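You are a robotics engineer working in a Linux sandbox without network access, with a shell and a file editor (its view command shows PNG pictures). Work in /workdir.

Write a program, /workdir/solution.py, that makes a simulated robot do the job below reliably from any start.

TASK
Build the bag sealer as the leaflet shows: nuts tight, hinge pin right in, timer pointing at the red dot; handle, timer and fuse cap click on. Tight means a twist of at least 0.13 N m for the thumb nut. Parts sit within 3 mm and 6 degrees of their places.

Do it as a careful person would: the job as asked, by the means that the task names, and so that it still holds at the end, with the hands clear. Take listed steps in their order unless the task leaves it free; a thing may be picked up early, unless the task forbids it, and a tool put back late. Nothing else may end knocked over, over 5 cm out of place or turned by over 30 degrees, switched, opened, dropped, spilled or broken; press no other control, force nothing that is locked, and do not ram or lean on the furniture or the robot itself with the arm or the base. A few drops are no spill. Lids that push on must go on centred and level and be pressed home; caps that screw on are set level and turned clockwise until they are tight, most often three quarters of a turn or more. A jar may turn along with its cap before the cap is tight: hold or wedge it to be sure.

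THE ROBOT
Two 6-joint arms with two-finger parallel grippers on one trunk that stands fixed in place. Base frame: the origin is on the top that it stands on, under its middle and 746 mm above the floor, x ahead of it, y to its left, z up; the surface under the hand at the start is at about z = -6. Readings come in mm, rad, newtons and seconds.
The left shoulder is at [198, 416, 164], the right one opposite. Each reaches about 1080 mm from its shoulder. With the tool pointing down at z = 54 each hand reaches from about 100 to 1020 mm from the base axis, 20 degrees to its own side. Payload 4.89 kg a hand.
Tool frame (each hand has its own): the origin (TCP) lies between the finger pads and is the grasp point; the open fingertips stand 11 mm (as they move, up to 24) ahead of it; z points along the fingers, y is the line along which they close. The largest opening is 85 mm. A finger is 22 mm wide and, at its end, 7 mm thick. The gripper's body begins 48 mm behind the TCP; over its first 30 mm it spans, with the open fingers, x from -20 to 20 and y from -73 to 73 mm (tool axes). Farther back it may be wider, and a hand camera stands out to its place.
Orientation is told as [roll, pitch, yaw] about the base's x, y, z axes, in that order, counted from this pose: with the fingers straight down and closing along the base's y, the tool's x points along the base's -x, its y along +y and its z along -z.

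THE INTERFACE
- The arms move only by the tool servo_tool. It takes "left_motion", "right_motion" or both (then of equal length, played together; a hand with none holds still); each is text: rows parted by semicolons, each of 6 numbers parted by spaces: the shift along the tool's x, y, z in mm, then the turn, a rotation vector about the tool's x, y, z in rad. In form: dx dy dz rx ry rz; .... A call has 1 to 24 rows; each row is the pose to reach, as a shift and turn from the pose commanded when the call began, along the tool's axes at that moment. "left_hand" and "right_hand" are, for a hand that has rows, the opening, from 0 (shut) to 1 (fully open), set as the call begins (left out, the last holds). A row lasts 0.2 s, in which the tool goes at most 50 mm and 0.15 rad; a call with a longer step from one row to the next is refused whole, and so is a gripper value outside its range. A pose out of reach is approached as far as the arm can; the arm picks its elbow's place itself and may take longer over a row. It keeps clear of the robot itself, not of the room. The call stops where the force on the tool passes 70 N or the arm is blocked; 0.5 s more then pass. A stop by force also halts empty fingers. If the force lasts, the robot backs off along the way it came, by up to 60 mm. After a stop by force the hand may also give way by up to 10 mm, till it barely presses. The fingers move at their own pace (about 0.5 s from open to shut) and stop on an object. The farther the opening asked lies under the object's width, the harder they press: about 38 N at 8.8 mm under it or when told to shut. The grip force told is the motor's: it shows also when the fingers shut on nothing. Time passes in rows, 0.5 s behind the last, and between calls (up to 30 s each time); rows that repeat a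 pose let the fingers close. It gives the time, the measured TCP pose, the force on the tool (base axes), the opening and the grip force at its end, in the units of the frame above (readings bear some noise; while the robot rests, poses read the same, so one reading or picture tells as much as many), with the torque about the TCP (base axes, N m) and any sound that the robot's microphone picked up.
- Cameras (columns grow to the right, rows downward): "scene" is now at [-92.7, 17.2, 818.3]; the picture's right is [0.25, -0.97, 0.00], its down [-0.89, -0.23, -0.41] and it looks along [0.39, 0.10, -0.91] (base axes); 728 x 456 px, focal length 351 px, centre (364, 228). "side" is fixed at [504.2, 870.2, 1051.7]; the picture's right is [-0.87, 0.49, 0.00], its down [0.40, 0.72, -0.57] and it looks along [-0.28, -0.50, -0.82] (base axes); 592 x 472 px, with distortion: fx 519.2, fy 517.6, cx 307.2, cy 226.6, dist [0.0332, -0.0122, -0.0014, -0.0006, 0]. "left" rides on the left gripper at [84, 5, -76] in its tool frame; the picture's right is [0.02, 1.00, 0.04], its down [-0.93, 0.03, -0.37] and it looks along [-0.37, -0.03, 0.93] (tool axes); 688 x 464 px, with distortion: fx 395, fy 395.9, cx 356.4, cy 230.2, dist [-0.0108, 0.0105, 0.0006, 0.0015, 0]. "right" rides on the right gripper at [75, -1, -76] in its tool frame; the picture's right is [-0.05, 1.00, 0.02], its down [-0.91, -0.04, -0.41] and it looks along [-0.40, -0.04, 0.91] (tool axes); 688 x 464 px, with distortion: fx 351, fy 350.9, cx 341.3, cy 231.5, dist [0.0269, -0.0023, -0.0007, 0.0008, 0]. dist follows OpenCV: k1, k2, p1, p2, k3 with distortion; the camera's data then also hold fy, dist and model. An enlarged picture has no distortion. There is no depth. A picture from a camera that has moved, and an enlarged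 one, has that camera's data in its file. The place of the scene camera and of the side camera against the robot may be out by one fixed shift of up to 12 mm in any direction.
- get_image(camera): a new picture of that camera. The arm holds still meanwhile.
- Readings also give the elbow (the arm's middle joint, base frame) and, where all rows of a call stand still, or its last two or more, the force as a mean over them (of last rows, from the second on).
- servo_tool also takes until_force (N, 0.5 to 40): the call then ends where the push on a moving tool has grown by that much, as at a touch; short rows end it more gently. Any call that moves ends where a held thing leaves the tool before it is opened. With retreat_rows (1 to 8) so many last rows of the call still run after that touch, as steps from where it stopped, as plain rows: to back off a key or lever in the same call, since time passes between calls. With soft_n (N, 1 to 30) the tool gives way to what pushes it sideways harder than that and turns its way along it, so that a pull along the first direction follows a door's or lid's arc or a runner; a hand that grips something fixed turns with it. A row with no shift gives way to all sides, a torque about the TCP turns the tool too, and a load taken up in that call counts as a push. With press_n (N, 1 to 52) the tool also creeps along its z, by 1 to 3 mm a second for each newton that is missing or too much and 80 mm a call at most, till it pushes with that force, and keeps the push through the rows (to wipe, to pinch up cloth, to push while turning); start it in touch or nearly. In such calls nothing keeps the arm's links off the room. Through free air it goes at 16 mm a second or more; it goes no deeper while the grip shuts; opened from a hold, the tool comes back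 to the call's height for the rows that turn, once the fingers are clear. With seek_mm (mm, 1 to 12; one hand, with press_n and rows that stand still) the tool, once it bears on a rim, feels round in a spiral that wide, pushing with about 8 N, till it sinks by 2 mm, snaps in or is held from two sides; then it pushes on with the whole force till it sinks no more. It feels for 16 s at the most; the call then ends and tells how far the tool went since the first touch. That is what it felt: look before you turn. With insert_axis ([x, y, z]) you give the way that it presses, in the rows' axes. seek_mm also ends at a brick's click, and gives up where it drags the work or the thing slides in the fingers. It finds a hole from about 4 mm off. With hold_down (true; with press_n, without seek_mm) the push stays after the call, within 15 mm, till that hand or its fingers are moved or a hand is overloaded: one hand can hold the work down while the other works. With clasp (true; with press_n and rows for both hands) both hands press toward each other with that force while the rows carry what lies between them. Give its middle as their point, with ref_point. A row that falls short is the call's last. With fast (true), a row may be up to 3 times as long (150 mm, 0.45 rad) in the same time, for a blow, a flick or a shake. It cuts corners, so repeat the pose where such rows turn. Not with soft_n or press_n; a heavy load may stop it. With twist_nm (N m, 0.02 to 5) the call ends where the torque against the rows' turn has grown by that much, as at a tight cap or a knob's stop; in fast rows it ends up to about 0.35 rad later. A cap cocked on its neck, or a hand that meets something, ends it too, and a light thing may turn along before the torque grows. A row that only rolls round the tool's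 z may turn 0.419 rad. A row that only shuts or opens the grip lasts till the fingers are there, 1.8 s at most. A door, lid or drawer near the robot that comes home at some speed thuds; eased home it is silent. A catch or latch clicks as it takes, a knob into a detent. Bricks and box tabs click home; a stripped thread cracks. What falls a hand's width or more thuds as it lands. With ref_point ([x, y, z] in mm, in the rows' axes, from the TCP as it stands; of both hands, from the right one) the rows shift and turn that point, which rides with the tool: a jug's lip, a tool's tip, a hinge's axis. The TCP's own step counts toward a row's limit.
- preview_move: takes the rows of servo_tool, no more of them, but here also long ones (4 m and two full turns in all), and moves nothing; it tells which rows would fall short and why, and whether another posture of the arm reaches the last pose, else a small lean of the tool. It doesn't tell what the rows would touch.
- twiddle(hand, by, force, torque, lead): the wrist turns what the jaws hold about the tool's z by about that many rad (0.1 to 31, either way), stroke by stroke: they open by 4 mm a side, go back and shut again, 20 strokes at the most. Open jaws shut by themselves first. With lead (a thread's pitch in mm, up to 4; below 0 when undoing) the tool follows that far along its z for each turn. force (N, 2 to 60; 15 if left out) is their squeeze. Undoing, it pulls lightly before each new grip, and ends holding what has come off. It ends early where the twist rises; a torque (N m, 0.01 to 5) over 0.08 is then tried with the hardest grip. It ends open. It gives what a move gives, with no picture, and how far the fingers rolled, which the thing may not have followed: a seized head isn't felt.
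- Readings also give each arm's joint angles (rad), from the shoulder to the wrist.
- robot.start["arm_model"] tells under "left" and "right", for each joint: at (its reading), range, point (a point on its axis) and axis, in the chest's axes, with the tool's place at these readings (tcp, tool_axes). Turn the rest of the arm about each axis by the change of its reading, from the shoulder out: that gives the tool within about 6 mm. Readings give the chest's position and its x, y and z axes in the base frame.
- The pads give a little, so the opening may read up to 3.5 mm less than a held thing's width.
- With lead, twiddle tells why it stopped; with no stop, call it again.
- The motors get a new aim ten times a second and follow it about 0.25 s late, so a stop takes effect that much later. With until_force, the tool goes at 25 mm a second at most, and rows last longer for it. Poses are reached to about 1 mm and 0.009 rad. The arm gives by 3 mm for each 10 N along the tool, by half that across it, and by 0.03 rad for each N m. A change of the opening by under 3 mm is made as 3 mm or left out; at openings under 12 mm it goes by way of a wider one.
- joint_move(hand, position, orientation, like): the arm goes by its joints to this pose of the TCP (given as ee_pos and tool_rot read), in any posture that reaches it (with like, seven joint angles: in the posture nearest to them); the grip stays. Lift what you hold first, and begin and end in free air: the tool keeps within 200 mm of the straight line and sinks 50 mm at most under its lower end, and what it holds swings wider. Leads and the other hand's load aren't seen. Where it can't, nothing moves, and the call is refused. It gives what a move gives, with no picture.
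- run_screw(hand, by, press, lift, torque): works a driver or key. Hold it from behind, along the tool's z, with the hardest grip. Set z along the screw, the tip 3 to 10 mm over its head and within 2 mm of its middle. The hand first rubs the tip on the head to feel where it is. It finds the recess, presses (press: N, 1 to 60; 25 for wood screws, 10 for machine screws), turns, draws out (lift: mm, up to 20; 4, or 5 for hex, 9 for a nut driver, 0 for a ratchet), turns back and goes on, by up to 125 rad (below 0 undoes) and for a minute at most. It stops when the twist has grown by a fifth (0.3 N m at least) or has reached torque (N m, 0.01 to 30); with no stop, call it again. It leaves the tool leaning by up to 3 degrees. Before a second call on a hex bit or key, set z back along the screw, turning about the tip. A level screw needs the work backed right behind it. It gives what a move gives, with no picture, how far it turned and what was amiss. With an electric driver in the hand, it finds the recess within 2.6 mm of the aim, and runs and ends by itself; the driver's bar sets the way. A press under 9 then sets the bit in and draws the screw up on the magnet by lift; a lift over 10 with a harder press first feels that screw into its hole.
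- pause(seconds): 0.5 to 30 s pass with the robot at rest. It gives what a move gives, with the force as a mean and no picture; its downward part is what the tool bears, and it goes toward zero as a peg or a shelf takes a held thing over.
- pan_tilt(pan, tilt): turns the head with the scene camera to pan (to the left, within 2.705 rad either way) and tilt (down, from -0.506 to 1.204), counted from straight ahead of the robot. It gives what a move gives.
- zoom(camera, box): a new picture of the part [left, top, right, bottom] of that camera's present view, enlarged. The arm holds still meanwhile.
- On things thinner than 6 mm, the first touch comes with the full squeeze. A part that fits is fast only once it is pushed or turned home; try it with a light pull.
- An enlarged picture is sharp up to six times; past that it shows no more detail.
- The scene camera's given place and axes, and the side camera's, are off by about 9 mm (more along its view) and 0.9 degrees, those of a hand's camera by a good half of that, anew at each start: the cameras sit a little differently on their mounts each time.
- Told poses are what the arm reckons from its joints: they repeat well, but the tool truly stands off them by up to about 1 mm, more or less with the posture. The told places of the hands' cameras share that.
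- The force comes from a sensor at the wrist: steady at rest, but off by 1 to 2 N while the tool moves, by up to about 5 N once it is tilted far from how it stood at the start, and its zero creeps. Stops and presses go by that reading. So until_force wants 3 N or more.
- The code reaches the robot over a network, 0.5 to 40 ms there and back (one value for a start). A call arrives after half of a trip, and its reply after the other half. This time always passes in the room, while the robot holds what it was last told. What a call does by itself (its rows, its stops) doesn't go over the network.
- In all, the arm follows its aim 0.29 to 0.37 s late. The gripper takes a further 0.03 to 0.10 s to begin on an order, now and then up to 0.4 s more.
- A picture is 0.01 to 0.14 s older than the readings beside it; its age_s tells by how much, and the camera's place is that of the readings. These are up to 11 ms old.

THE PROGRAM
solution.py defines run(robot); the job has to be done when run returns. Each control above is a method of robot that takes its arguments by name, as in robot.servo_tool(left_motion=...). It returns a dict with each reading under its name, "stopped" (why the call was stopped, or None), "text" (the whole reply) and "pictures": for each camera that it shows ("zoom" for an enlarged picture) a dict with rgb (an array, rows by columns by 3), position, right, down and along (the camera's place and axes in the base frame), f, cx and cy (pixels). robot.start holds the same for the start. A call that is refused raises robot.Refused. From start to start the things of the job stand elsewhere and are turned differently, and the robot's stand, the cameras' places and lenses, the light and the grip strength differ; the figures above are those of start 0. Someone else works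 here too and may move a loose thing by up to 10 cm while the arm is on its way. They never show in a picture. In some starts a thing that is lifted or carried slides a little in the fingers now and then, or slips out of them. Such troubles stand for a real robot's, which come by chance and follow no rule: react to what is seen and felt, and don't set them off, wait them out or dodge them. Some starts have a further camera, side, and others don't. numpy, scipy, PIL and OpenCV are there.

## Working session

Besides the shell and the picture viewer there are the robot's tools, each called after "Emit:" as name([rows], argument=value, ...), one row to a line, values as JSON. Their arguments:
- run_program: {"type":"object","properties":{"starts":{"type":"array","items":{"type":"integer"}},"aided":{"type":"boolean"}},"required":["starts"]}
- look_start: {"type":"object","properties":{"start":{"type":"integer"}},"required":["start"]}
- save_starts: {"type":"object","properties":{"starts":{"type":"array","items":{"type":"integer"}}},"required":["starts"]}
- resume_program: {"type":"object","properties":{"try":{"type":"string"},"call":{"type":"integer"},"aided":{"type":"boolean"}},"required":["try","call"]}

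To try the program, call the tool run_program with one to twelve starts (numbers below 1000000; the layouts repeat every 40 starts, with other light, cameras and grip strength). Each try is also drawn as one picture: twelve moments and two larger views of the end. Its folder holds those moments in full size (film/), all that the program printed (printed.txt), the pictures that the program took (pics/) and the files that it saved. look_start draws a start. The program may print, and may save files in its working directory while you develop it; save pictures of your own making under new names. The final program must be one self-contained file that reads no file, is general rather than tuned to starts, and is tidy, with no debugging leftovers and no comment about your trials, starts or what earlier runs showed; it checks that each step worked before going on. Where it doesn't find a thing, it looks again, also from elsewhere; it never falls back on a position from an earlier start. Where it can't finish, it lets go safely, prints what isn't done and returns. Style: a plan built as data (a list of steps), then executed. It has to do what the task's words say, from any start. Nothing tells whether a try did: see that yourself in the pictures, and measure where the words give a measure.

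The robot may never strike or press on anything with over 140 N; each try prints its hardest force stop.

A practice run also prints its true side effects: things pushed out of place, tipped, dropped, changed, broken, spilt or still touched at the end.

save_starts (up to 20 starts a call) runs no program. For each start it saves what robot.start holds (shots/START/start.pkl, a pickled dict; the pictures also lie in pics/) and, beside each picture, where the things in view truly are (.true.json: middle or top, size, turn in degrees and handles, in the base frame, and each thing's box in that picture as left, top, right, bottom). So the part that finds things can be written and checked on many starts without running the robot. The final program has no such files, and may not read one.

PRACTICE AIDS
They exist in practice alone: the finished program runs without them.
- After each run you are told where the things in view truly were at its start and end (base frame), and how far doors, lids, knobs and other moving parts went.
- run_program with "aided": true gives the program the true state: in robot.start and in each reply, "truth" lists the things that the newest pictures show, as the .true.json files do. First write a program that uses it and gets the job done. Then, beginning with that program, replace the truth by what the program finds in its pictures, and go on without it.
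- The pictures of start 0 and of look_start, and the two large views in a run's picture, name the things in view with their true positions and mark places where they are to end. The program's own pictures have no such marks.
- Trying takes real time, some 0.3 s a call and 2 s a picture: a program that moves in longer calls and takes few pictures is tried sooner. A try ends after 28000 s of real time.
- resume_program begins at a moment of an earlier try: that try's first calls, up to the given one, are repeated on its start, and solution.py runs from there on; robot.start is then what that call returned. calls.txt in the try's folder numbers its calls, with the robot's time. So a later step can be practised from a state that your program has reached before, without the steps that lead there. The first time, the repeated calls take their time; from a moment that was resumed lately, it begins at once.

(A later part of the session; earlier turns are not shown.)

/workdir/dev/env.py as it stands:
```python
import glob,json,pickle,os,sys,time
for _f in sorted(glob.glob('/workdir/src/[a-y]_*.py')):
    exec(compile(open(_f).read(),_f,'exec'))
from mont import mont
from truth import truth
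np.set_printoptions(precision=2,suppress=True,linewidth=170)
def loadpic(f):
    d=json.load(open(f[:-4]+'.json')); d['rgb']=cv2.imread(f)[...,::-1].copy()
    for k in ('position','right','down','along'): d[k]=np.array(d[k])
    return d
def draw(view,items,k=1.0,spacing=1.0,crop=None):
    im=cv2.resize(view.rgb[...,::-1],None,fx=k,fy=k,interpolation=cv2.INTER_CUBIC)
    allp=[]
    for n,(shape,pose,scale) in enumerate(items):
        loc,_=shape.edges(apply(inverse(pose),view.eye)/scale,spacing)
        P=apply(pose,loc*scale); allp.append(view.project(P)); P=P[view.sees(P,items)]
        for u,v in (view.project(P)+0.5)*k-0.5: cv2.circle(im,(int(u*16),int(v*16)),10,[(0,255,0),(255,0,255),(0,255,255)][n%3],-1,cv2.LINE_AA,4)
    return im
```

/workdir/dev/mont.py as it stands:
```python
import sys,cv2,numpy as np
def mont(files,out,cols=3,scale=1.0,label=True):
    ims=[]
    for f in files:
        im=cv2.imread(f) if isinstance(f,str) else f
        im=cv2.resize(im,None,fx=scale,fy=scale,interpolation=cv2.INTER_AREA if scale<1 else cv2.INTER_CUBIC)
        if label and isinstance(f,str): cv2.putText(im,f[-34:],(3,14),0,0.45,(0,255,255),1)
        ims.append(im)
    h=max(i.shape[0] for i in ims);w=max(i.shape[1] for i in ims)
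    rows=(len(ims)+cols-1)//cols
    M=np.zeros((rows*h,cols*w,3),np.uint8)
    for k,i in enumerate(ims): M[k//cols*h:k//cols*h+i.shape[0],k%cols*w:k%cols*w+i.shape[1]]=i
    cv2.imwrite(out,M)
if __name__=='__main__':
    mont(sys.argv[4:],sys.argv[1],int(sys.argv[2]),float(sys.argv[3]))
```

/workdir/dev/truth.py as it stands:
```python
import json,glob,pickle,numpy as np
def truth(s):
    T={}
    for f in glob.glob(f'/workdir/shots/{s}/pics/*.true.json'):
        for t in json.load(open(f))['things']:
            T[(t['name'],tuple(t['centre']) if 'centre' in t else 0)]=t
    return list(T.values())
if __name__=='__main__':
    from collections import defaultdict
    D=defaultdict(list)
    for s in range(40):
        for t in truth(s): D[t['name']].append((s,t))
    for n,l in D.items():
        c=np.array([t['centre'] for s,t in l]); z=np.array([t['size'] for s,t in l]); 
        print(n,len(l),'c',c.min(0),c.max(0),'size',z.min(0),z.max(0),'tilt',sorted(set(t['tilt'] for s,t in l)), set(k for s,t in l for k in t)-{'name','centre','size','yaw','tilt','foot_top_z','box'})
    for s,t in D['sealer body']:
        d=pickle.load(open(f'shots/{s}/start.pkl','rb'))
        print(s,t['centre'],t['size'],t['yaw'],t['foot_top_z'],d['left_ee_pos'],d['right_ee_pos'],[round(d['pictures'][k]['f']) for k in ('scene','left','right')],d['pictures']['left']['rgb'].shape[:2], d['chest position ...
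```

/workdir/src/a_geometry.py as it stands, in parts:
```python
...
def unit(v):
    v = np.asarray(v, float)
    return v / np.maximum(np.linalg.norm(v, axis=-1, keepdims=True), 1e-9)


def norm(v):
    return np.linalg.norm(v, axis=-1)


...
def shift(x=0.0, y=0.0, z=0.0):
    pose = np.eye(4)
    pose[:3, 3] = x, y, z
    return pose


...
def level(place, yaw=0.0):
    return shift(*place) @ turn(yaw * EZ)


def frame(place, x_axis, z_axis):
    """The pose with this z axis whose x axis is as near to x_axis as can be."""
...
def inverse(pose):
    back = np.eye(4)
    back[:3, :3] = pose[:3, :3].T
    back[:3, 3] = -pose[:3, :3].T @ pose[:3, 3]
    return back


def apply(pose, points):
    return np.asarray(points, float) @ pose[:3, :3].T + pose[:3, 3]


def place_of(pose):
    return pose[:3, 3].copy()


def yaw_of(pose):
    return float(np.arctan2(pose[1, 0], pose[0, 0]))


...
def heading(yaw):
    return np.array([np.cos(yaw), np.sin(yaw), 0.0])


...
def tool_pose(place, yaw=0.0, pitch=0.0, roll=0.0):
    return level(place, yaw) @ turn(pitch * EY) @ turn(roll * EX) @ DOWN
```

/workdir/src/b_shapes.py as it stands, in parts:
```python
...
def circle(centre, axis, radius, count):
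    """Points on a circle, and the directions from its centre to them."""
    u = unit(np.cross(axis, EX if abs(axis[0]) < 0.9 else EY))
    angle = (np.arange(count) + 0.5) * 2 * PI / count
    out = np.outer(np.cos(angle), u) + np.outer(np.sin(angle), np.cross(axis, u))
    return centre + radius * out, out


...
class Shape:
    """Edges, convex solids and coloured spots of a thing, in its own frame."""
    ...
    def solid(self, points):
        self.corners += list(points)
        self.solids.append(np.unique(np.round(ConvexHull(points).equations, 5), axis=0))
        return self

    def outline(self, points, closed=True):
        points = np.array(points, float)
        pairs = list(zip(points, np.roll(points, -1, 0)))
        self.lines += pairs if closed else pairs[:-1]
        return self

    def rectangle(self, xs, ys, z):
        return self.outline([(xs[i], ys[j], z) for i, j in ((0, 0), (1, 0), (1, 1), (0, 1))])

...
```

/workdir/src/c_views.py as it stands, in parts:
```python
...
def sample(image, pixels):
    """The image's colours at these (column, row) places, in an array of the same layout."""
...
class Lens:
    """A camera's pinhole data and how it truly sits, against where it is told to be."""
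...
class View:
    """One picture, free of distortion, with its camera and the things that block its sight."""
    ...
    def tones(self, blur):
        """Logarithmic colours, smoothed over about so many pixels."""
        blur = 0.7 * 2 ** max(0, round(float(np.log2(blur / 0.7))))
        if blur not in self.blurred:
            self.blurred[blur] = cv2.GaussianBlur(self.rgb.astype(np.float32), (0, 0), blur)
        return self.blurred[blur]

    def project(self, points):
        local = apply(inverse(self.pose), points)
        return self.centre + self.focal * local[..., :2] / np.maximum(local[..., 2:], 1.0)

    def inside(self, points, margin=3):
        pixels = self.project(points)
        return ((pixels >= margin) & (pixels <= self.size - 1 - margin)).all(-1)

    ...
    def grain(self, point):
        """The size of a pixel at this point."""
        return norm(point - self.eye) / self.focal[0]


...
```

View /tmp/m.png

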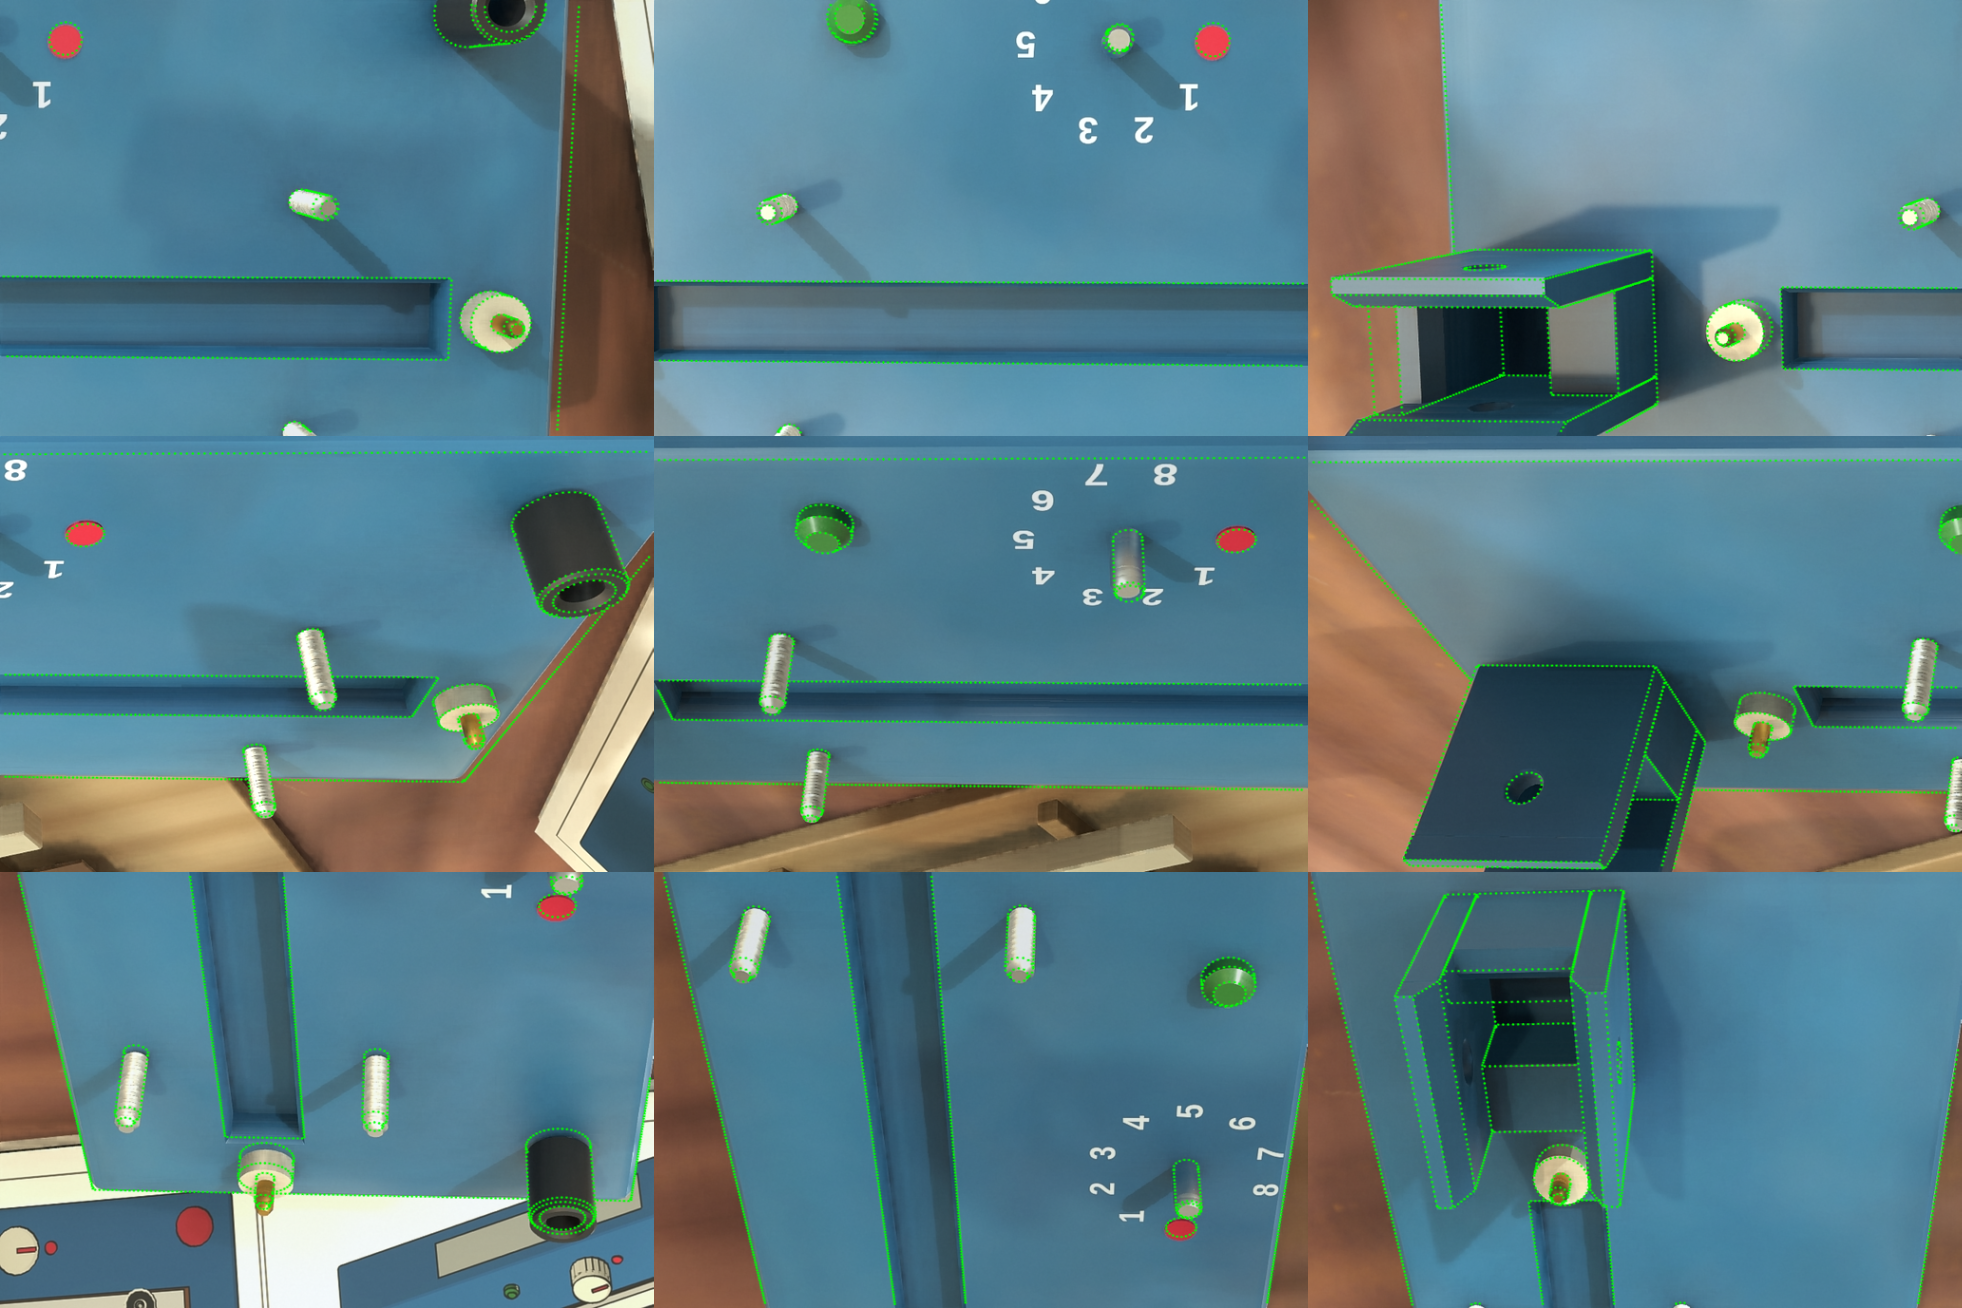

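```bash
cd /workdir/src; cat > e_arms.py <<'E'
# ---------------------------------------------------------------- the arms and the room

ARM_FOOT = np.array([60.0, -420.0, 164.0])      # the right arm's; the left arm is its mirror image
MIRROR = np.diag([1.0, -1.0, 1.0, 1.0])
UPPER_ARM, FOREARM, SIDESTEP, WRIST, HAND = 425.0, 392.0, 134.0, 100.0, 242.0
JOINT_LOW = np.array([-2.9, -1.2, 0.3, -1.0, 0.35, -2.98])
JOINT_HIGH = np.array([2.9, 1.8, 2.75, 4.5, 2.8, 2.98])
MAST = np.array([(0, 0, 30, 58), (0, 0, 95, 45), (60, 0, 105, 32)]
                + [(-0.11 * z, 0, z, 26) for z in range(130, 800, 35)] + [(-93, 0, 820, 90)], float)


def mirrored(hand, pose):
    return pose if hand == "right" else MIRROR @ pose @ MIRROR


def joints_for(hand, pose):
    """The six joint angles, elbow up, that give this tool pose; None where it is out of reach."""
    pose = mirrored(hand, pose)
    ahead = pose[:3, 2]
    wrist = place_of(pose) - HAND * ahead - ARM_FOOT
    if norm(wrist[:2]) < SIDESTEP + 30:
        return None
    swing = np.arctan2(wrist[1], wrist[0]) - np.arcsin(SIDESTEP / norm(wrist[:2]))
    out, side = heading(swing), heading(swing + PI / 2)
    link = unit(np.cross(ahead, side))
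    far, high = (wrist - WRIST * link) @ out, (wrist - WRIST * link)[2]
    bend = (far ** 2 + high ** 2 - UPPER_ARM ** 2 - FOREARM ** 2) / (2 * UPPER_ARM * FOREARM)
    elbow = np.arccos(np.clip(bend, -1, 1))
    lift = np.arctan2(far, high) - np.arctan2(FOREARM * np.sin(elbow), UPPER_ARM + FOREARM * bend)
    joints = np.array([swing, lift, elbow, lift + elbow + np.arctan2(link[2], link @ out), np.arccos(ahead @ side),
                       np.arctan2(-np.cross(ahead, link) @ pose[:3, 0], -link @ pose[:3, 0])])
    return joints if ((joints > JOINT_LOW) & (joints < JOINT_HIGH)).all() else None


def arm_chain(joints):
    """The right arm at these joint angles: its links as (from, to, radius), and its tool pose."""
    swing, lift, bend, nod, tilt, roll = joints
    out, side = heading(swing), heading(swing + PI / 2)
    elbow = ARM_FOOT + UPPER_ARM * (np.sin(lift) * out + np.cos(lift) * EZ)
    knuckle = elbow + FOREARM * (np.sin(lift + bend) * out + np.cos(lift + bend) * EZ)
    link = np.cos(nod - lift - bend) * out + np.sin(nod - lift - bend) * EZ
    wrist = knuckle + SIDESTEP * side + WRIST * link
    ahead = np.cos(tilt) * side + np.sin(tilt) * np.cross(side, link)
    links = [(ARM_FOOT - 140 * EZ, ARM_FOOT + 15 * EZ, 72), (ARM_FOOT, ARM_FOOT + 155 * side, 66),
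             (ARM_FOOT + 138 * side, elbow + 138 * side, 50), (elbow + 155 * side, elbow, 68),
             (elbow + 7 * side, knuckle + 7 * side, 44), (knuckle - 12 * side, knuckle + SIDESTEP * side, 48),
             (wrist - 118 * link, wrist, 48), (wrist - 18 * ahead, wrist + 150 * ahead, 46)]
    return links, frame(wrist + HAND * ahead, -np.cos(roll) * link - np.sin(roll) * np.cross(ahead, link), ahead)


def pose_for(hand, joints):
    return mirrored(hand, arm_chain(joints)[1])


LINK_BALLS = (4, 4, 9, 4, 9, 4, 3, 5)
TRUNK_BALLS = sum(LINK_BALLS[:3])
HAND_BALLS = sum(LINK_BALLS[:6])


def arm_balls(hand, joints, extras):
    """Balls (x, y, z, radius) that cover the arm, and the extras that are given in the tool's frame."""
    links, tool = arm_chain(joints)
    balls = np.vstack([np.linspace([*a, r], [*b, r], n) for (a, b, r), n in zip(links, LINK_BALLS)])
    if hand == "left":
        balls[:, 1] *= -1
    return np.vstack([balls, np.c_[apply(mirrored(hand, tool), extras[:, :3]), extras[:, 3]]])


def ball_gap(these, those):
    return (norm(these[:, None, :3] - those[:, :3]) - these[:, None, 3] - those[:, 3]).min()


def solid_gap(balls, planes, pose):
    local = apply(inverse(pose), balls[:, :3])
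    return ((local @ planes[:, :3].T + planes[:, 3]).max(1) - balls[:, 3]).min()


def behind_balls(eye, points, balls):
    """Which points are hidden from the eye by one of the balls."""
    rays, length = unit(points - eye), norm(points - eye)
    gone = np.zeros(points.shape[:-1], bool)
    for ball in balls:
        along = rays @ (ball[:3] - eye)
        gone |= (along > 0) & (along < length + ball[3]) & (norm(ball[:3] - eye) ** 2 - along ** 2 < ball[3] ** 2)
    return gone


TABLE_DEPTH, TABLE_WIDTH = 800.0, 1400.0
LEAFLET = Shape().outline([(0, -210, 5), (0, 210, 5), (170, 210, 263), (170, -210, 263)])
LEAFLET_STAND = Shape().solid([(x, y, z) for y in (-215, 215) for x, z in ((-4, 0), (170, 268), (195, 268), (195, 0))])


def plan_grid(xs, ys, step, z):
    x, y = np.meshgrid(np.arange(*xs, step), np.arange(*ys, step), indexing="ij")
    return np.stack([x, y, np.full(x.shape, float(z))], -1)


def warmth(colours):
    return np.log((colours[..., 0] + 8) / (colours[..., 2] + 8))


def find_table(view, balls):
    """The table's pose, with its origin in the middle of the edge at the back wall."""
    step = 8.0
    grid = plan_grid((-480, 1120), (-1200, 1200), step, -5)
    seen = (view.inside(grid) & ~behind_balls(view.eye, grid, balls + [0, 0, 0, 12])).astype(np.float32)
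    warm = warmth(sample(view.tones(1), view.project(grid))).astype(np.float32)
    best = (-np.inf, None)
    for yaw in np.radians(np.arange(-26, 26.5, 1.0)):
        pose = level((320, 0, -5), yaw)
        local = plan_grid((-640, 640), (-1040, 1040), step, 0)
        cells = (apply(pose, local) - grid[0, 0])[..., 1::-1] / step
        tone, valid = sample(warm, cells), sample(seen, cells)
        size = int(TABLE_DEPTH / step), int(TABLE_WIDTH / step)
        score = 0
        for axis in (0, 1):
            rise = np.clip(np.roll(tone, -2, axis) - np.roll(tone, 2, axis), -0.5, 0.5)
            rise *= np.roll(valid, -2, axis) * np.roll(valid, 2, axis)
            rise = ndimage.uniform_filter1d(rise, size[1 - axis], 1 - axis, mode="constant") * size[1 - axis]
            score = score + np.roll(rise, size[axis] // 2, axis) - np.roll(rise, -(size[axis] // 2), axis)
        score[(np.abs(local[..., 0]) > 200) | (np.abs(local[..., 1]) > 300)] = 0
        cell = np.unravel_index(score.argmax(), score.shape)
        if score[cell] > best[0]:
            best = score[cell], pose @ shift(*local[cell]) @ shift(TABLE_DEPTH / 2)
    return best[1]


def find_leaflet(view, table):
    """The leaflet's pose, with its origin in the middle of its lower edge: a pale sheet on the wood."""
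    rim = [((x, y, 5 + 1.52 * x), (0, np.sign(y), 0)) for y in (-210, 210) for x in range(0, 60, 4)]
    rim += [((0, y, 5), (-0.6, 0, -0.8)) for y in range(-200, 201, 10)]
    points, outward = np.array(rim, float).transpose(1, 0, 2)
    poses = [table @ level((x, y, 0), yaw) for x in range(-270, -130, 5) for y in range(-120, 121, 6)
             for yaw in np.radians(np.arange(-7.5, 8, 1.5))]
    pairs = np.array([[apply(pose, points + side * outward) for side in (-5, 7)] for pose in poses])
    pale = np.log(sample(view.tones(0.7), view.project(pairs))[..., 2] + 8)
    return poses[int(np.clip(pale[:, 0] - pale[:, 1], -0.3, 0.8).sum(1).argmax())]
E
cd ../dev; cat > t7.py <<'E'
from env import *
ims=[]
EXT=np.array([(0,40,-50,35),(0,-40,-50,35),(0,45,0,14),(0,-45,0,14),(86,0,-90,28)],float)
for s in list(range(41))+[46,48,86,1046,5002]:
    d=pickle.load(open(f'/workdir/shots/{s}/start.pkl','rb'));c=d['pictures']['scene']
    v=View(c,Lens(c));balls=[MAST];err=[]
    for h in HANDS:
        q=np.delete(d[h+'_joint angles'],2); r,p,y=d[h+'_tool_rot']; T=tool_pose(d[h+'_ee_pos'],y,p,r)
        err+=[abs(joints_for(h,T)-q).max(),norm(place_of(pose_for(h,q))-place_of(T))]
        balls.append(arm_balls(h,q,EXT))
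    balls=np.vstack(balls);t=time.time()
    T=find_table(v,balls);L=find_leaflet(v,T)
    B=[t for t in truth(s) if t['name']=='sealer body'][0]
    pts=np.array([apply(inverse(T),t['centre']) for t in truth(s) if t['name']!='leaflet'])
    print(s,np.array(err),place_of(T)[:2],round(np.degrees(yaw_of(T))),place_of(inverse(T)@L)[:2],apply(inverse(T),B['centre'])[:2],pts.min(0)[:2],pts.max(0)[:2],round(time.time()-t,1))
    im=draw(v,[(Shape().rectangle((-800,0),(-700,700),0),T,1),(LEAFLET,L,1)],spacing=12)
    if s<4:
      for b in balls: cv2.circle(im,tuple(int(a) for a in v.project(b[:3])),int(b[3]/v.grain(b[:3])),(0,0,255))
    ims.append(im)
mont(ims[:20],'/tmp/m.png',4,0.68);mont(ims[20:],'/tmp/m2.png',5,0.55)
E
python3 t7.py
```

```text
0 [0.   1.15 0.   0.33] [-351.62 -829.54] -26 [-175.   54.] [ 130.73 1161.38] [-78.07 727.51] [ 226.63 1623.87] 0.6
1 [0.   0.12 0.   0.96] [-351.62 -829.54] -26 [-205.   90.] [ 276.57 1165.76] [-19.52 773.57] [ 318.77 1615.12] 0.5
2 [0.   0.76 0.   0.35] [ 808. -216.] 0 [-245.  120.] [-479.   20.] [-606. -409.] [-299.  463.] 0.5
3 [0.   0.52 0.   0.29] [-351.62 -829.54] -26 [-220.   42.] [ 282.77 1068.65] [  4.06 683.68] [ 453.84 1521.74] 0.5
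4 [0.   0.82 0.   0.6 ] [-351.62 -829.54] -26 [-235.   90.] [188.28 920.2 ] [-54.98 600.27] [ 476.72 1303.28] 0.6
5 [0.   0.3  0.   0.91] [-351.62 -829.54] -26 [-265.   18.] [ 195.02 1059.23] [-62.69 765.17] [ 308.4  1550.85] 0.5
6 [0.   0.51 0.   0.39] [-351.62 -829.54] -26 [-170.  102.] [306.7  955.71] [-58.64 599.26] [ 533.96 1456.7 ] 0.5
7 [0.   0.56 0.   0.53] [-351.62 -829.54] -26 [-180.  120.] [174.85 963.72] [-66.29 653.82] [ 442.81 1416.7 ] 0.5
8 [0.   0.73 0.   0.65] [-351.62 -829.54] -26 [-135.   12.] [ 292.46 1007.73] [-50.68 679.74] [ 445.75 1482.72] 0.6
9 [0.   0.49 0.   0.51] [ 718.65 -189.12] -3 [-200.   90.] [-464.94   69.89] [-649.29 -359.01] [-277.4   444.28] 0.5
10 [0.   0.37 0.   0.95] [-351.62 -829.54] -26 [-250.   90.] [267.55 976.67] [-103.95  595.88] [ 513.35 1321.78] 0.5
11 [0.   0.39 0.   0.49] [-351.62 -829.54] -26 [-240.  108.] [ 311.08 1172.58] [ -6.96 721.58] [ 465.4  1495.49] 0.5
12 [0.   0.49 0.   0.22] [-351.62 -829.54] -26 [-140.  108.] [311.87 935.98] [-89.97 615.22] [ 548.43 1438.77] 0.5
13 [0.   0.28 0.   0.43] [-351.62 -829.54] -26 [-135.   72.] [ 211.54 1011.66] [  7.37 627.74] [ 412.14 1521.26] 0.5
14 [0.   0.28 0.   0.38] [ 717.02 -172.73] 4 [-205.  -66.] [-384.05   41.62] [-518.07 -384.07] [-204.74  503.77] 0.5
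15 [0.   0.51 0.   0.45] [-351.62 -829.54] -26 [-225.   78.] [315.55 901.06] [ -6.41 579.44] [ 548.08 1355.49] 0.5
16 [0.   0.96 0.   0.96] [-351.62 -829.54] -26 [-235.   72.] [ 254.09 1017.95] [-19.2 717.6] [ 370.54 1385.99] 0.5
17 [0.   0.5  0.   0.54] [-351.62 -829.54] -26 [-135.  120.] [ 213.89 1022.82] [-71.79 705.58] [ 501.02 1393.05] 0.6
18 [0.   0.9  0.   0.46] [-351.62 -829.54] -26 [-270.  120.] [ 239.91 1031.06] [  4.07 600.55] [ 584.51 1320.88] 0.5
19 [0.   0.31 0.   0.8 ] [-351.62 -829.54] -26 [-170.  -90.] [ 315.28 1100.08] [ 16.09 752.98] [ 365.53 1479.63] 0.5
20 [0.   0.58 0.   0.8 ] [-351.62 -829.54] -26 [-150.  108.] [ 209.51 1077.42] [-17.99 723.41] [ 371.05 1532.4 ] 0.5
21 [0.   0.65 0.   0.69] [-351.62 -829.54] -26 [-210.  120.] [ 233.47 1012.34] [-77.78 682.19] [ 469.03 1342.22] 0.5
22 [0.   0.57 0.   0.15] [-351.62 -829.54] -26 [-250.  102.] [269.87 894.35] [-10.48 579.33] [ 468.02 1313.27] 0.5
23 [0.   0.6  0.   0.88] [ 807.86 -179.98] -6 [-270.   48.] [-504.37   83.72] [-629.46 -348.9 ] [-358.51  490.72] 0.5
24 [0.   1.07 0.   0.27] [-351.62 -829.54] -26 [-220.   54.] [ 229.83 1142.96] [-34.25 718.85] [ 334.33 1535.3 ] 0.5
25 [0.   1.1  0.   0.27] [-351.62 -829.54] -26 [-150.   48.] [ 182.38 1183.24] [ 22.65 778.04] [ 273.2  1558.75] 0.5
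26 [0.   0.64 0.   0.51] [-351.62 -829.54] -26 [-160.  114.] [ 155.37 1120.  ] [-15.47 714.32] [ 327.68 1560.37] 0.5
27 [0.   0.58 0.   0.5 ] [-351.62 -829.54] -26 [-255.  114.] [343.4  958.03] [-77.59 603.42] [ 519.69 1337.76] 0.5
28 [0.  0.3 0.  1. ] [727.58 154.57] -22 [-185. -114.] [-390.86 -211.38] [-566.5  -565.92] [-263.91  215.76] 0.5
29 [0.   0.17 0.   0.54] [-351.62 -829.54] -26 [-245.   96.] [204.61 943.75] [ -2.02 669.23] [ 558.8  1367.16] 0.5
30 [0.   0.08 0.   0.63] [403.51 340.54] 21 [-250.  120.] [-172.07 -187.32] [-446.23 -449.49] [105.81 204.99] 0.4
31 [0.   0.56 0.   0.57] [ 721.54 -119.12] 12 [-195.   18.] [-457.08   50.25] [-522.68 -358.34] [-204.77  482.33] 0.5
32 [0.   0.52 0.   0.3 ] [-351.62 -829.54] -26 [-195.   84.] [246.7  903.08] [-21.71 633.56] [ 592.89 1349.94] 0.6
33 [0.   0.62 0.   0.23] [-351.62 -829.54] -26 [-155.  114.] [ 275.19 1070.51] [-35.29 752.89] [ 379.72 1475.67] 0.5
34 [0.   0.76 0.   0.49] [ 733.45 -150.74] 7 [-220.  -60.] [-412.11  -21.2 ] [-492.79 -391.12] [-185.97  426.54] 0.4
35 [0.   0.49 0.   0.73] [-351.62 -829.54] -26 [-190.  120.] [266.23 933.75] [ 37.2  541.81] [ 464.07 1396.81] 0.5
36 [0.   0.77 0.   0.63] [-351.62 -829.54] -26 [-170.   12.] [ 261.81 1029.5 ] [-32.02 661.06] [ 389.22 1462.87] 0.5
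37 [0.   0.13 0.   0.31] [-351.62 -829.54] -26 [-230.   -6.] [ 141.36 1059.76] [-69.75 714.6 ] [ 246.7  1489.44] 0.6
38 [0.   1.03 0.   0.89] [ 703.25 -210.74] 11 [-160.   60.] [-367.97   99.79] [-493.43 -273.12] [-173.79  565.71] 0.5
39 [0.   0.35 0.   0.44] [-351.62 -829.54] -26 [-195.  102.] [341.69 966.1 ] [-62.42 608.71] [ 528.24 1348.98] 0.5
40 [0.   0.36 0.   0.74] [-351.62 -829.54] -26 [-160.  102.] [ 130.73 1161.38] [-78.07 727.51] [ 226.63 1623.87] 0.5
46 [0.   0.82 0.   0.56] [-351.62 -829.54] -26 [-185.   90.] [306.7  955.71] [-58.64 599.26] [ 533.96 1456.7 ] 0.5
48 [0.   0.83 0.   0.77] [-351.62 -829.54] -26 [-180.   72.] [ 292.46 1007.73] [-50.68 679.74] [ 445.75 1482.72] 0.5
86 [0.   0.56 0.   0.93] [-351.62 -829.54] -26 [-210.  120.] [306.7  955.71] [-58.64 599.26] [ 533.96 1456.7 ] 0.5
1046 [0.   0.28 0.   0.44] [-351.62 -829.54] -26 [-150.  120.] [306.7  955.71] [-58.64 599.26] [ 533.96 1456.7 ] 0.5
5002 [0.   0.55 0.   0.42] [ 770.28 -184.69] 3 [-205.  102.] [-441.27   11.8 ] [-544.91 -412.74] [-250.    460.84] 0.5
```

View /tmp/m.png

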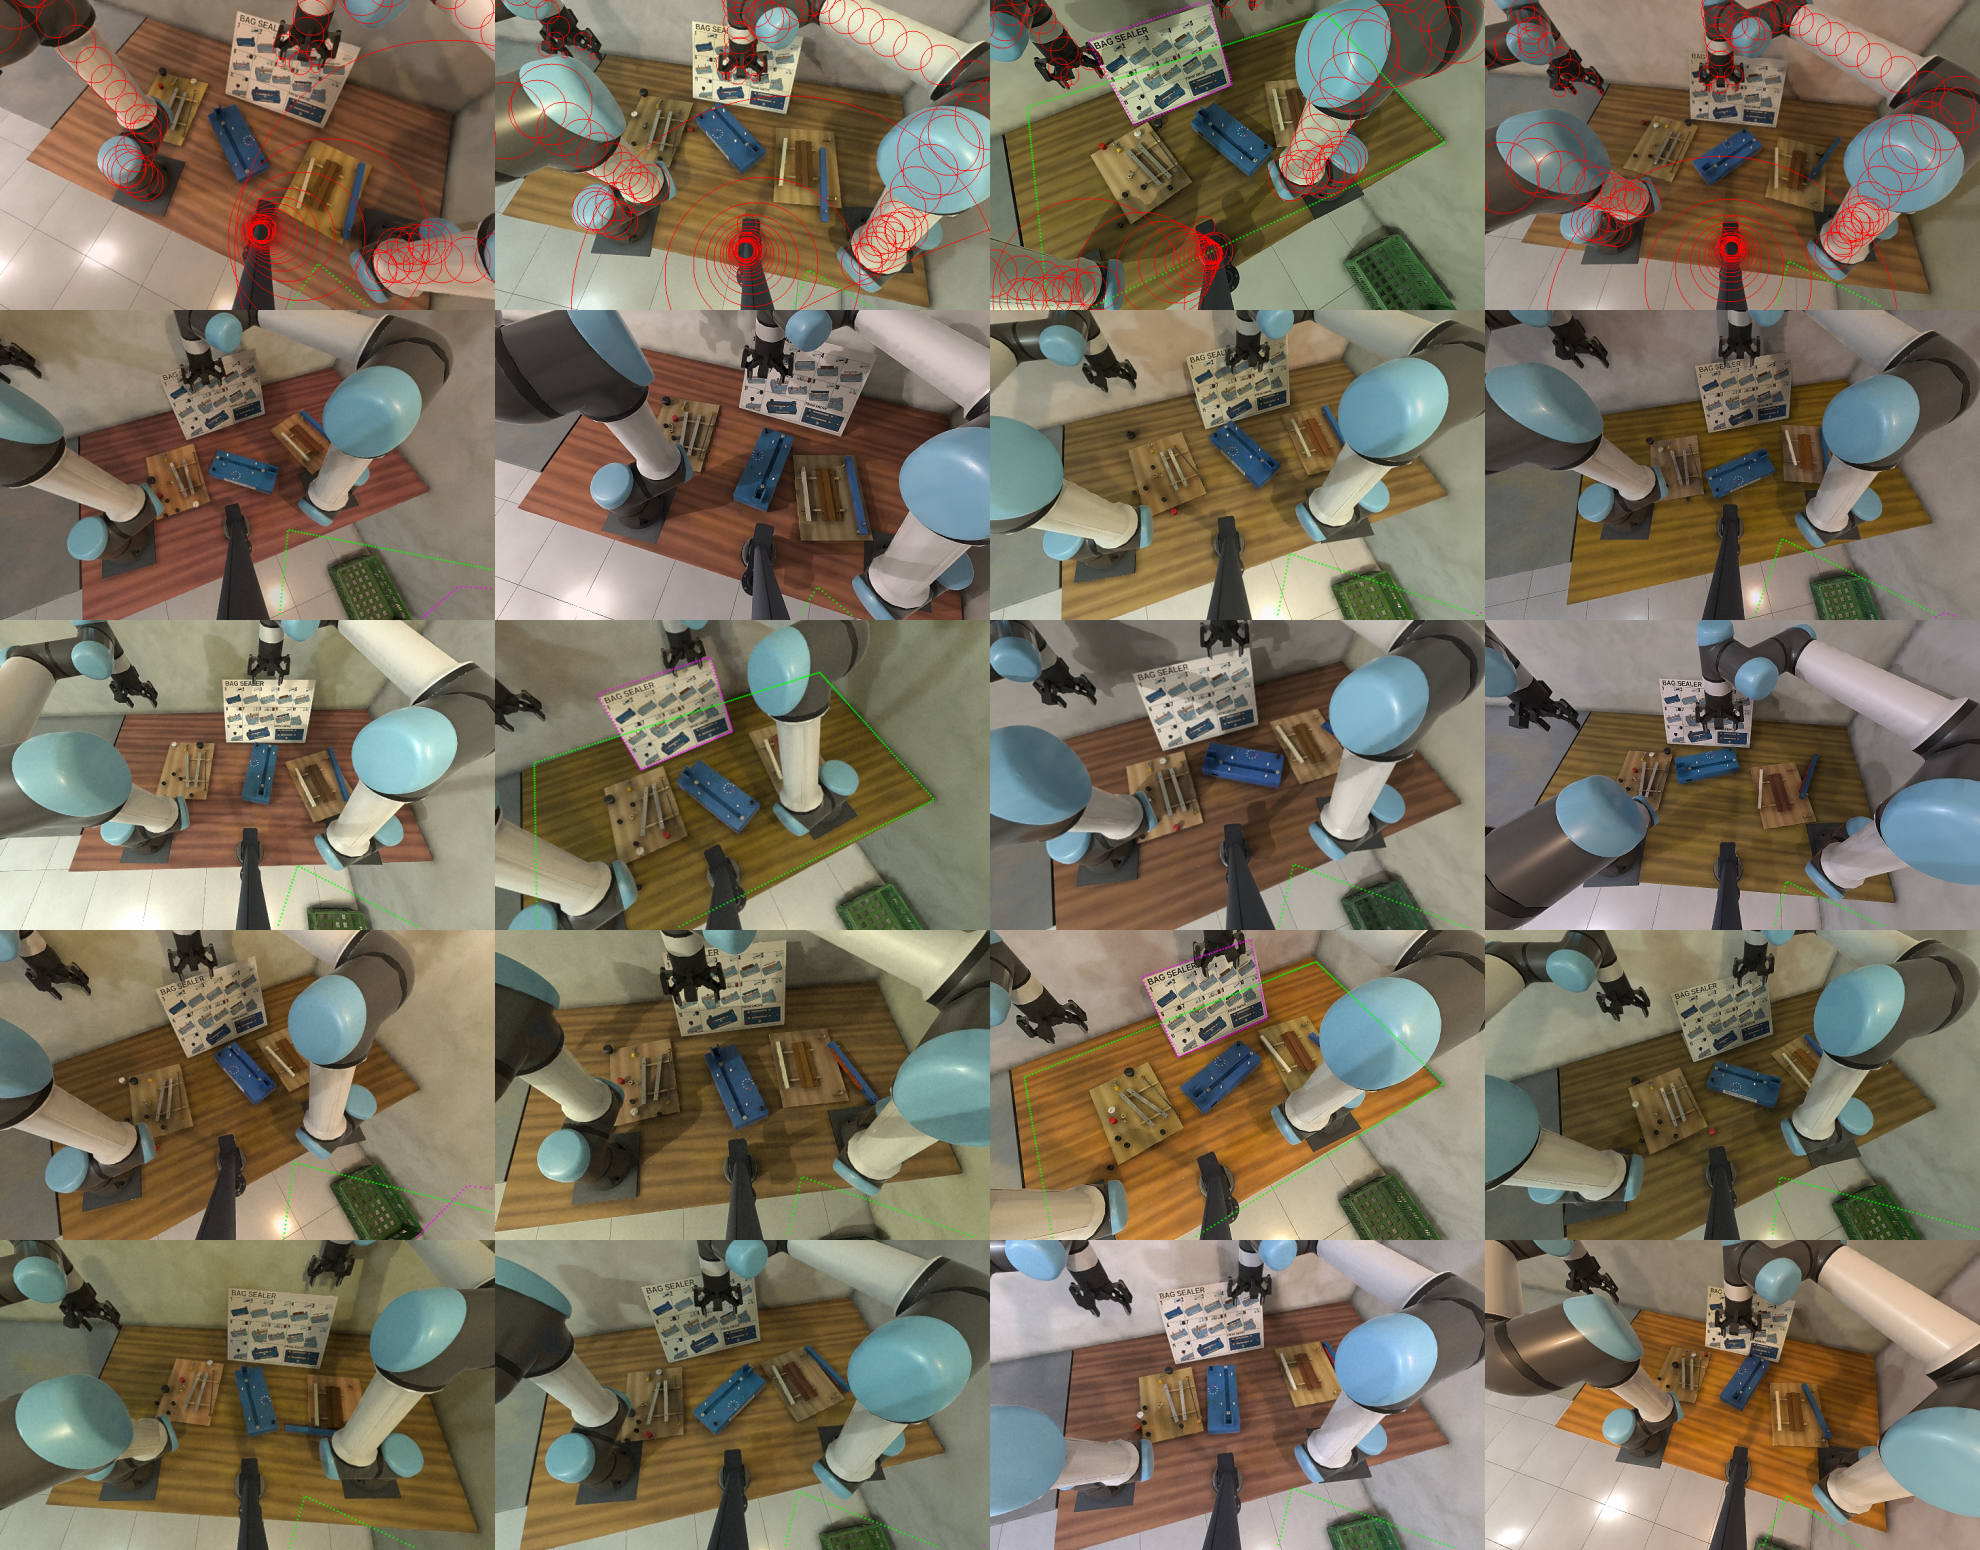

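```bash
cd /workdir/src; python3 - <<'E'
s=open('e_arms.py').read()
s=s.replace("""                + [(-0.11 * z, 0, z, 26) for z in range(130, 800, 35)] + [(-93, 0, 820, 90)], float)""","""                + [(20 - 0.25 * z, 0, z, 26) for z in range(130, 700, 35)], float)""")
open('e_arms.py','w').write(s)
E
cd ../dev; sed -i 's/if s<4:/if s<1:/; s/print(s,np.array(err),/print(s,/' t7.py; python3 t7.py
```

```text
0 [716.4   99.21] -9 [-230.  -78.] [-445.01  -11.97] [-540.54 -454.92] [-258.87  418.52] 0.6
1 [777.34  48.63] -7 [-185.   -6.] [-372.48    3.  ] [-549.86 -366.71] [-215.65  424.25] 0.5
2 [ 765.   -129.71] 5 [-195.   54.] [-440.12  -28.04] [-551.22 -448.96] [-235.37  424.34] 0.5
3 [745.57 -75.97] -8 [-185.   36.] [-382.47   30.03] [-551.21 -388.96] [-226.84  462.19] 0.5
4 [ 688.05 -102.58] 4 [-175.   36.] [-464.69   50.11] [-537.76 -371.18] [-275.15  467.95] 0.5
5 [731.1  81.7] -2 [-210. -114.] [-441.27  -60.14] [-536.52 -374.89] [-246.38  393.74] 0.5
6 [752.55 -20.59] 9 [-210. -114.] [-417.71  -19.31] [-568.58 -441.64] [-174.66  435.86] 0.5
7 [640.45  70.44] 11 [-160. -120.] [-425.94  -29.71] [-493.72 -438.47] [-184.05  355.21] 0.5
8 [750.9   39.06] 2 [-185. -120.] [-400.83  -77.12] [-538.44 -438.69] [-220.3   394.97] 0.5
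9 [ 713.89 -181.86] -2 [-195.   84.] [-458.65   70.89] [-636.93 -359.17] [-265.89  442.6 ] 0.6
10 [706.12   5.58] 14 [-205.   78.] [-395.6    21.78] [-538.16 -427.92] [-263.85  445.65] 0.5
11 [783.33  31.77] -7 [-200.   36.] [-345.63   14.21] [-551.1  -462.45] [-282.3   412.92] 0.5
12 [744.95  48.24] 14 [-220.  -66.] [-435.8   -69.88] [-561.96 -467.66] [-224.62  434.85] 0.5
13 [719.8  -14.98] -1 [-185.  -36.] [-437.77   -5.66] [-515.45 -438.39] [-240.95  464.85] 0.5
14 [ 744. -136.] 0 [-225. -120.] [-413.  -22.] [-560. -456.] [-255.  431.] 0.6
15 [756.05 -21.19] 11 [-220. -102.] [-447.28  -52.43] [-583.65 -449.22] [-249.51  398.89] 0.5
16 [ 694.87 -121.13] -5 [-190.  -30.] [-378.75   62.36] [-537.72 -259.77] [-204.73  469.89] 0.5
17 [783.61  97.22] 7 [-220.  -12.] [-503.26  -40.19] [-589.08 -462.63] [-324.24  365.03] 0.5
18 [741.97 -13.4 ] 8 [-200.   36.] [-421.07   64.63] [-498.   -484.97] [-234.71  411.45] 0.5
19 [832.46  24.92] -8 [-205.   18.] [-413.84  -62.12] [-613.86 -407.76] [-306.78  366.48] 0.6
20 [720.39  59.37] -10 [-190.  -30.] [-402.99  -83.62] [-523.55 -468.45] [-204.03  395.27] 0.5
21 [627.62 307.91] 9 [-170. -120.] [-373.22 -274.91] [-548.69 -680.47] [-292.28   88.87] 0.5
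22 [ 723.28 -142.16] -2 [-200.   -6.] [-439.95  -17.2 ] [-550.02 -385.58] [-290.41  434.38] 0.5
23 [739.38 -89.42] 2 [-210.  -18.] [-422.53   60.2 ] [-494.47 -379.86] [-242.23  469.85] 0.5
24 [748.55  50.23] -4 [-195.  -42.] [-394.85   19.27] [-550.59 -413.1 ] [-276.3   438.05] 0.6
25 [743.76  51.99] -6 [-215.  -84.] [-421.16   58.31] [-535.56 -353.52] [-249.38  445.85] 0.5
26 [711.95 -15.27] -14 [-235.  -30.] [-450.15   15.84] [-541.58 -391.11] [-222.26  462.34] 0.5
27 [754.13 -31.14] 13 [-205.  -42.] [-387.23   -0.77] [-580.34 -387.3 ] [-260.46  449.33] 0.5
28 [701.58  25.22] -12 [-200.   12.] [-423.09   -8.36] [-546.75 -364.6 ] [-248.33  428.96] 0.5
29 [729.54   4.24] 13 [-220.   -0.] [-488.07   35.47] [-511.73 -400.77] [-244.89  471.38] 0.5
30 [689.96  58.48] -11 [-195. -108.] [-381.66  -27.82] [-551.57 -395.43] [-242.74  430.54] 0.5
31 [710.96 -57.53] 13 [-195.  -42.] [-459.68   -4.17] [-517.73 -413.35] [-200.46  428.99] 0.5
32 [740.35 -24.24] 11 [-190.   -6.] [-485.05   -9.38] [-529.82 -432.97] [-218.69  434.56] 0.5
33 [736. -24.] 0 [-180.  -36.] [-371.   36.] [-515. -293.] [-269.  458.] 0.5
34 [ 762.67 -137.46] 4 [-250.  -84.] [-440.5   -53.95] [-532.79 -427.59] [-238.06  404.05] 0.5
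35 [732.05 -66.53] 3 [-165. -120.] [-436.57  -17.65] [-485.53 -456.36] [-213.42  418.1 ] 0.4
36 [737.14  25.46] -2 [-210.  -78.] [-400.35  -58.46] [-539.72 -446.87] [-242.06  411.19] 0.5
37 [689.33  30.6 ] -9 [-240.  -12.] [-448.56  -40.27] [-571.25 -393.53] [-260.9   393.85] 0.5
38 [ 731.73 -116.56] 5 [-205.  -48.] [-412.96  -30.57] [-539.25 -414.55] [-242.09  439.18] 0.5
39 [734.55 -26.39] 12 [-160.  -30.] [-365.37   -8.84] [-559.93 -405.32] [-222.01  407.85] 0.6
40 [683.03  68.27] -7 [-250.  -48.] [-415.8    38.35] [-501.38 -403.11] [-219.7   462.51] 0.5
46 [730.95 -88.81] 9 [-205.  -54.] [-385.71   44.69] [-536.58 -377.64] [-142.66  499.86] 0.5
48 [767.45  23.63] 2 [-225.  -96.] [-416.83  -61.12] [-554.44 -422.69] [-236.3   410.97] 0.5
86 [739.25 -38.89] 9 [-210. -102.] [-401.71   -3.31] [-552.58 -425.64] [-158.66  451.86] 0.5
1046 [714.84 -27.86] 10 [-210.  -96.] [-379.58  -11.4 ] [-524.85 -433.35] [-128.87  444.21] 0.6
5002 [ 754.69 -138.01] 4 [-190.   60.] [-428.69  -28.15] [-532.44 -450.94] [-231.18  422.63] 0.5
```

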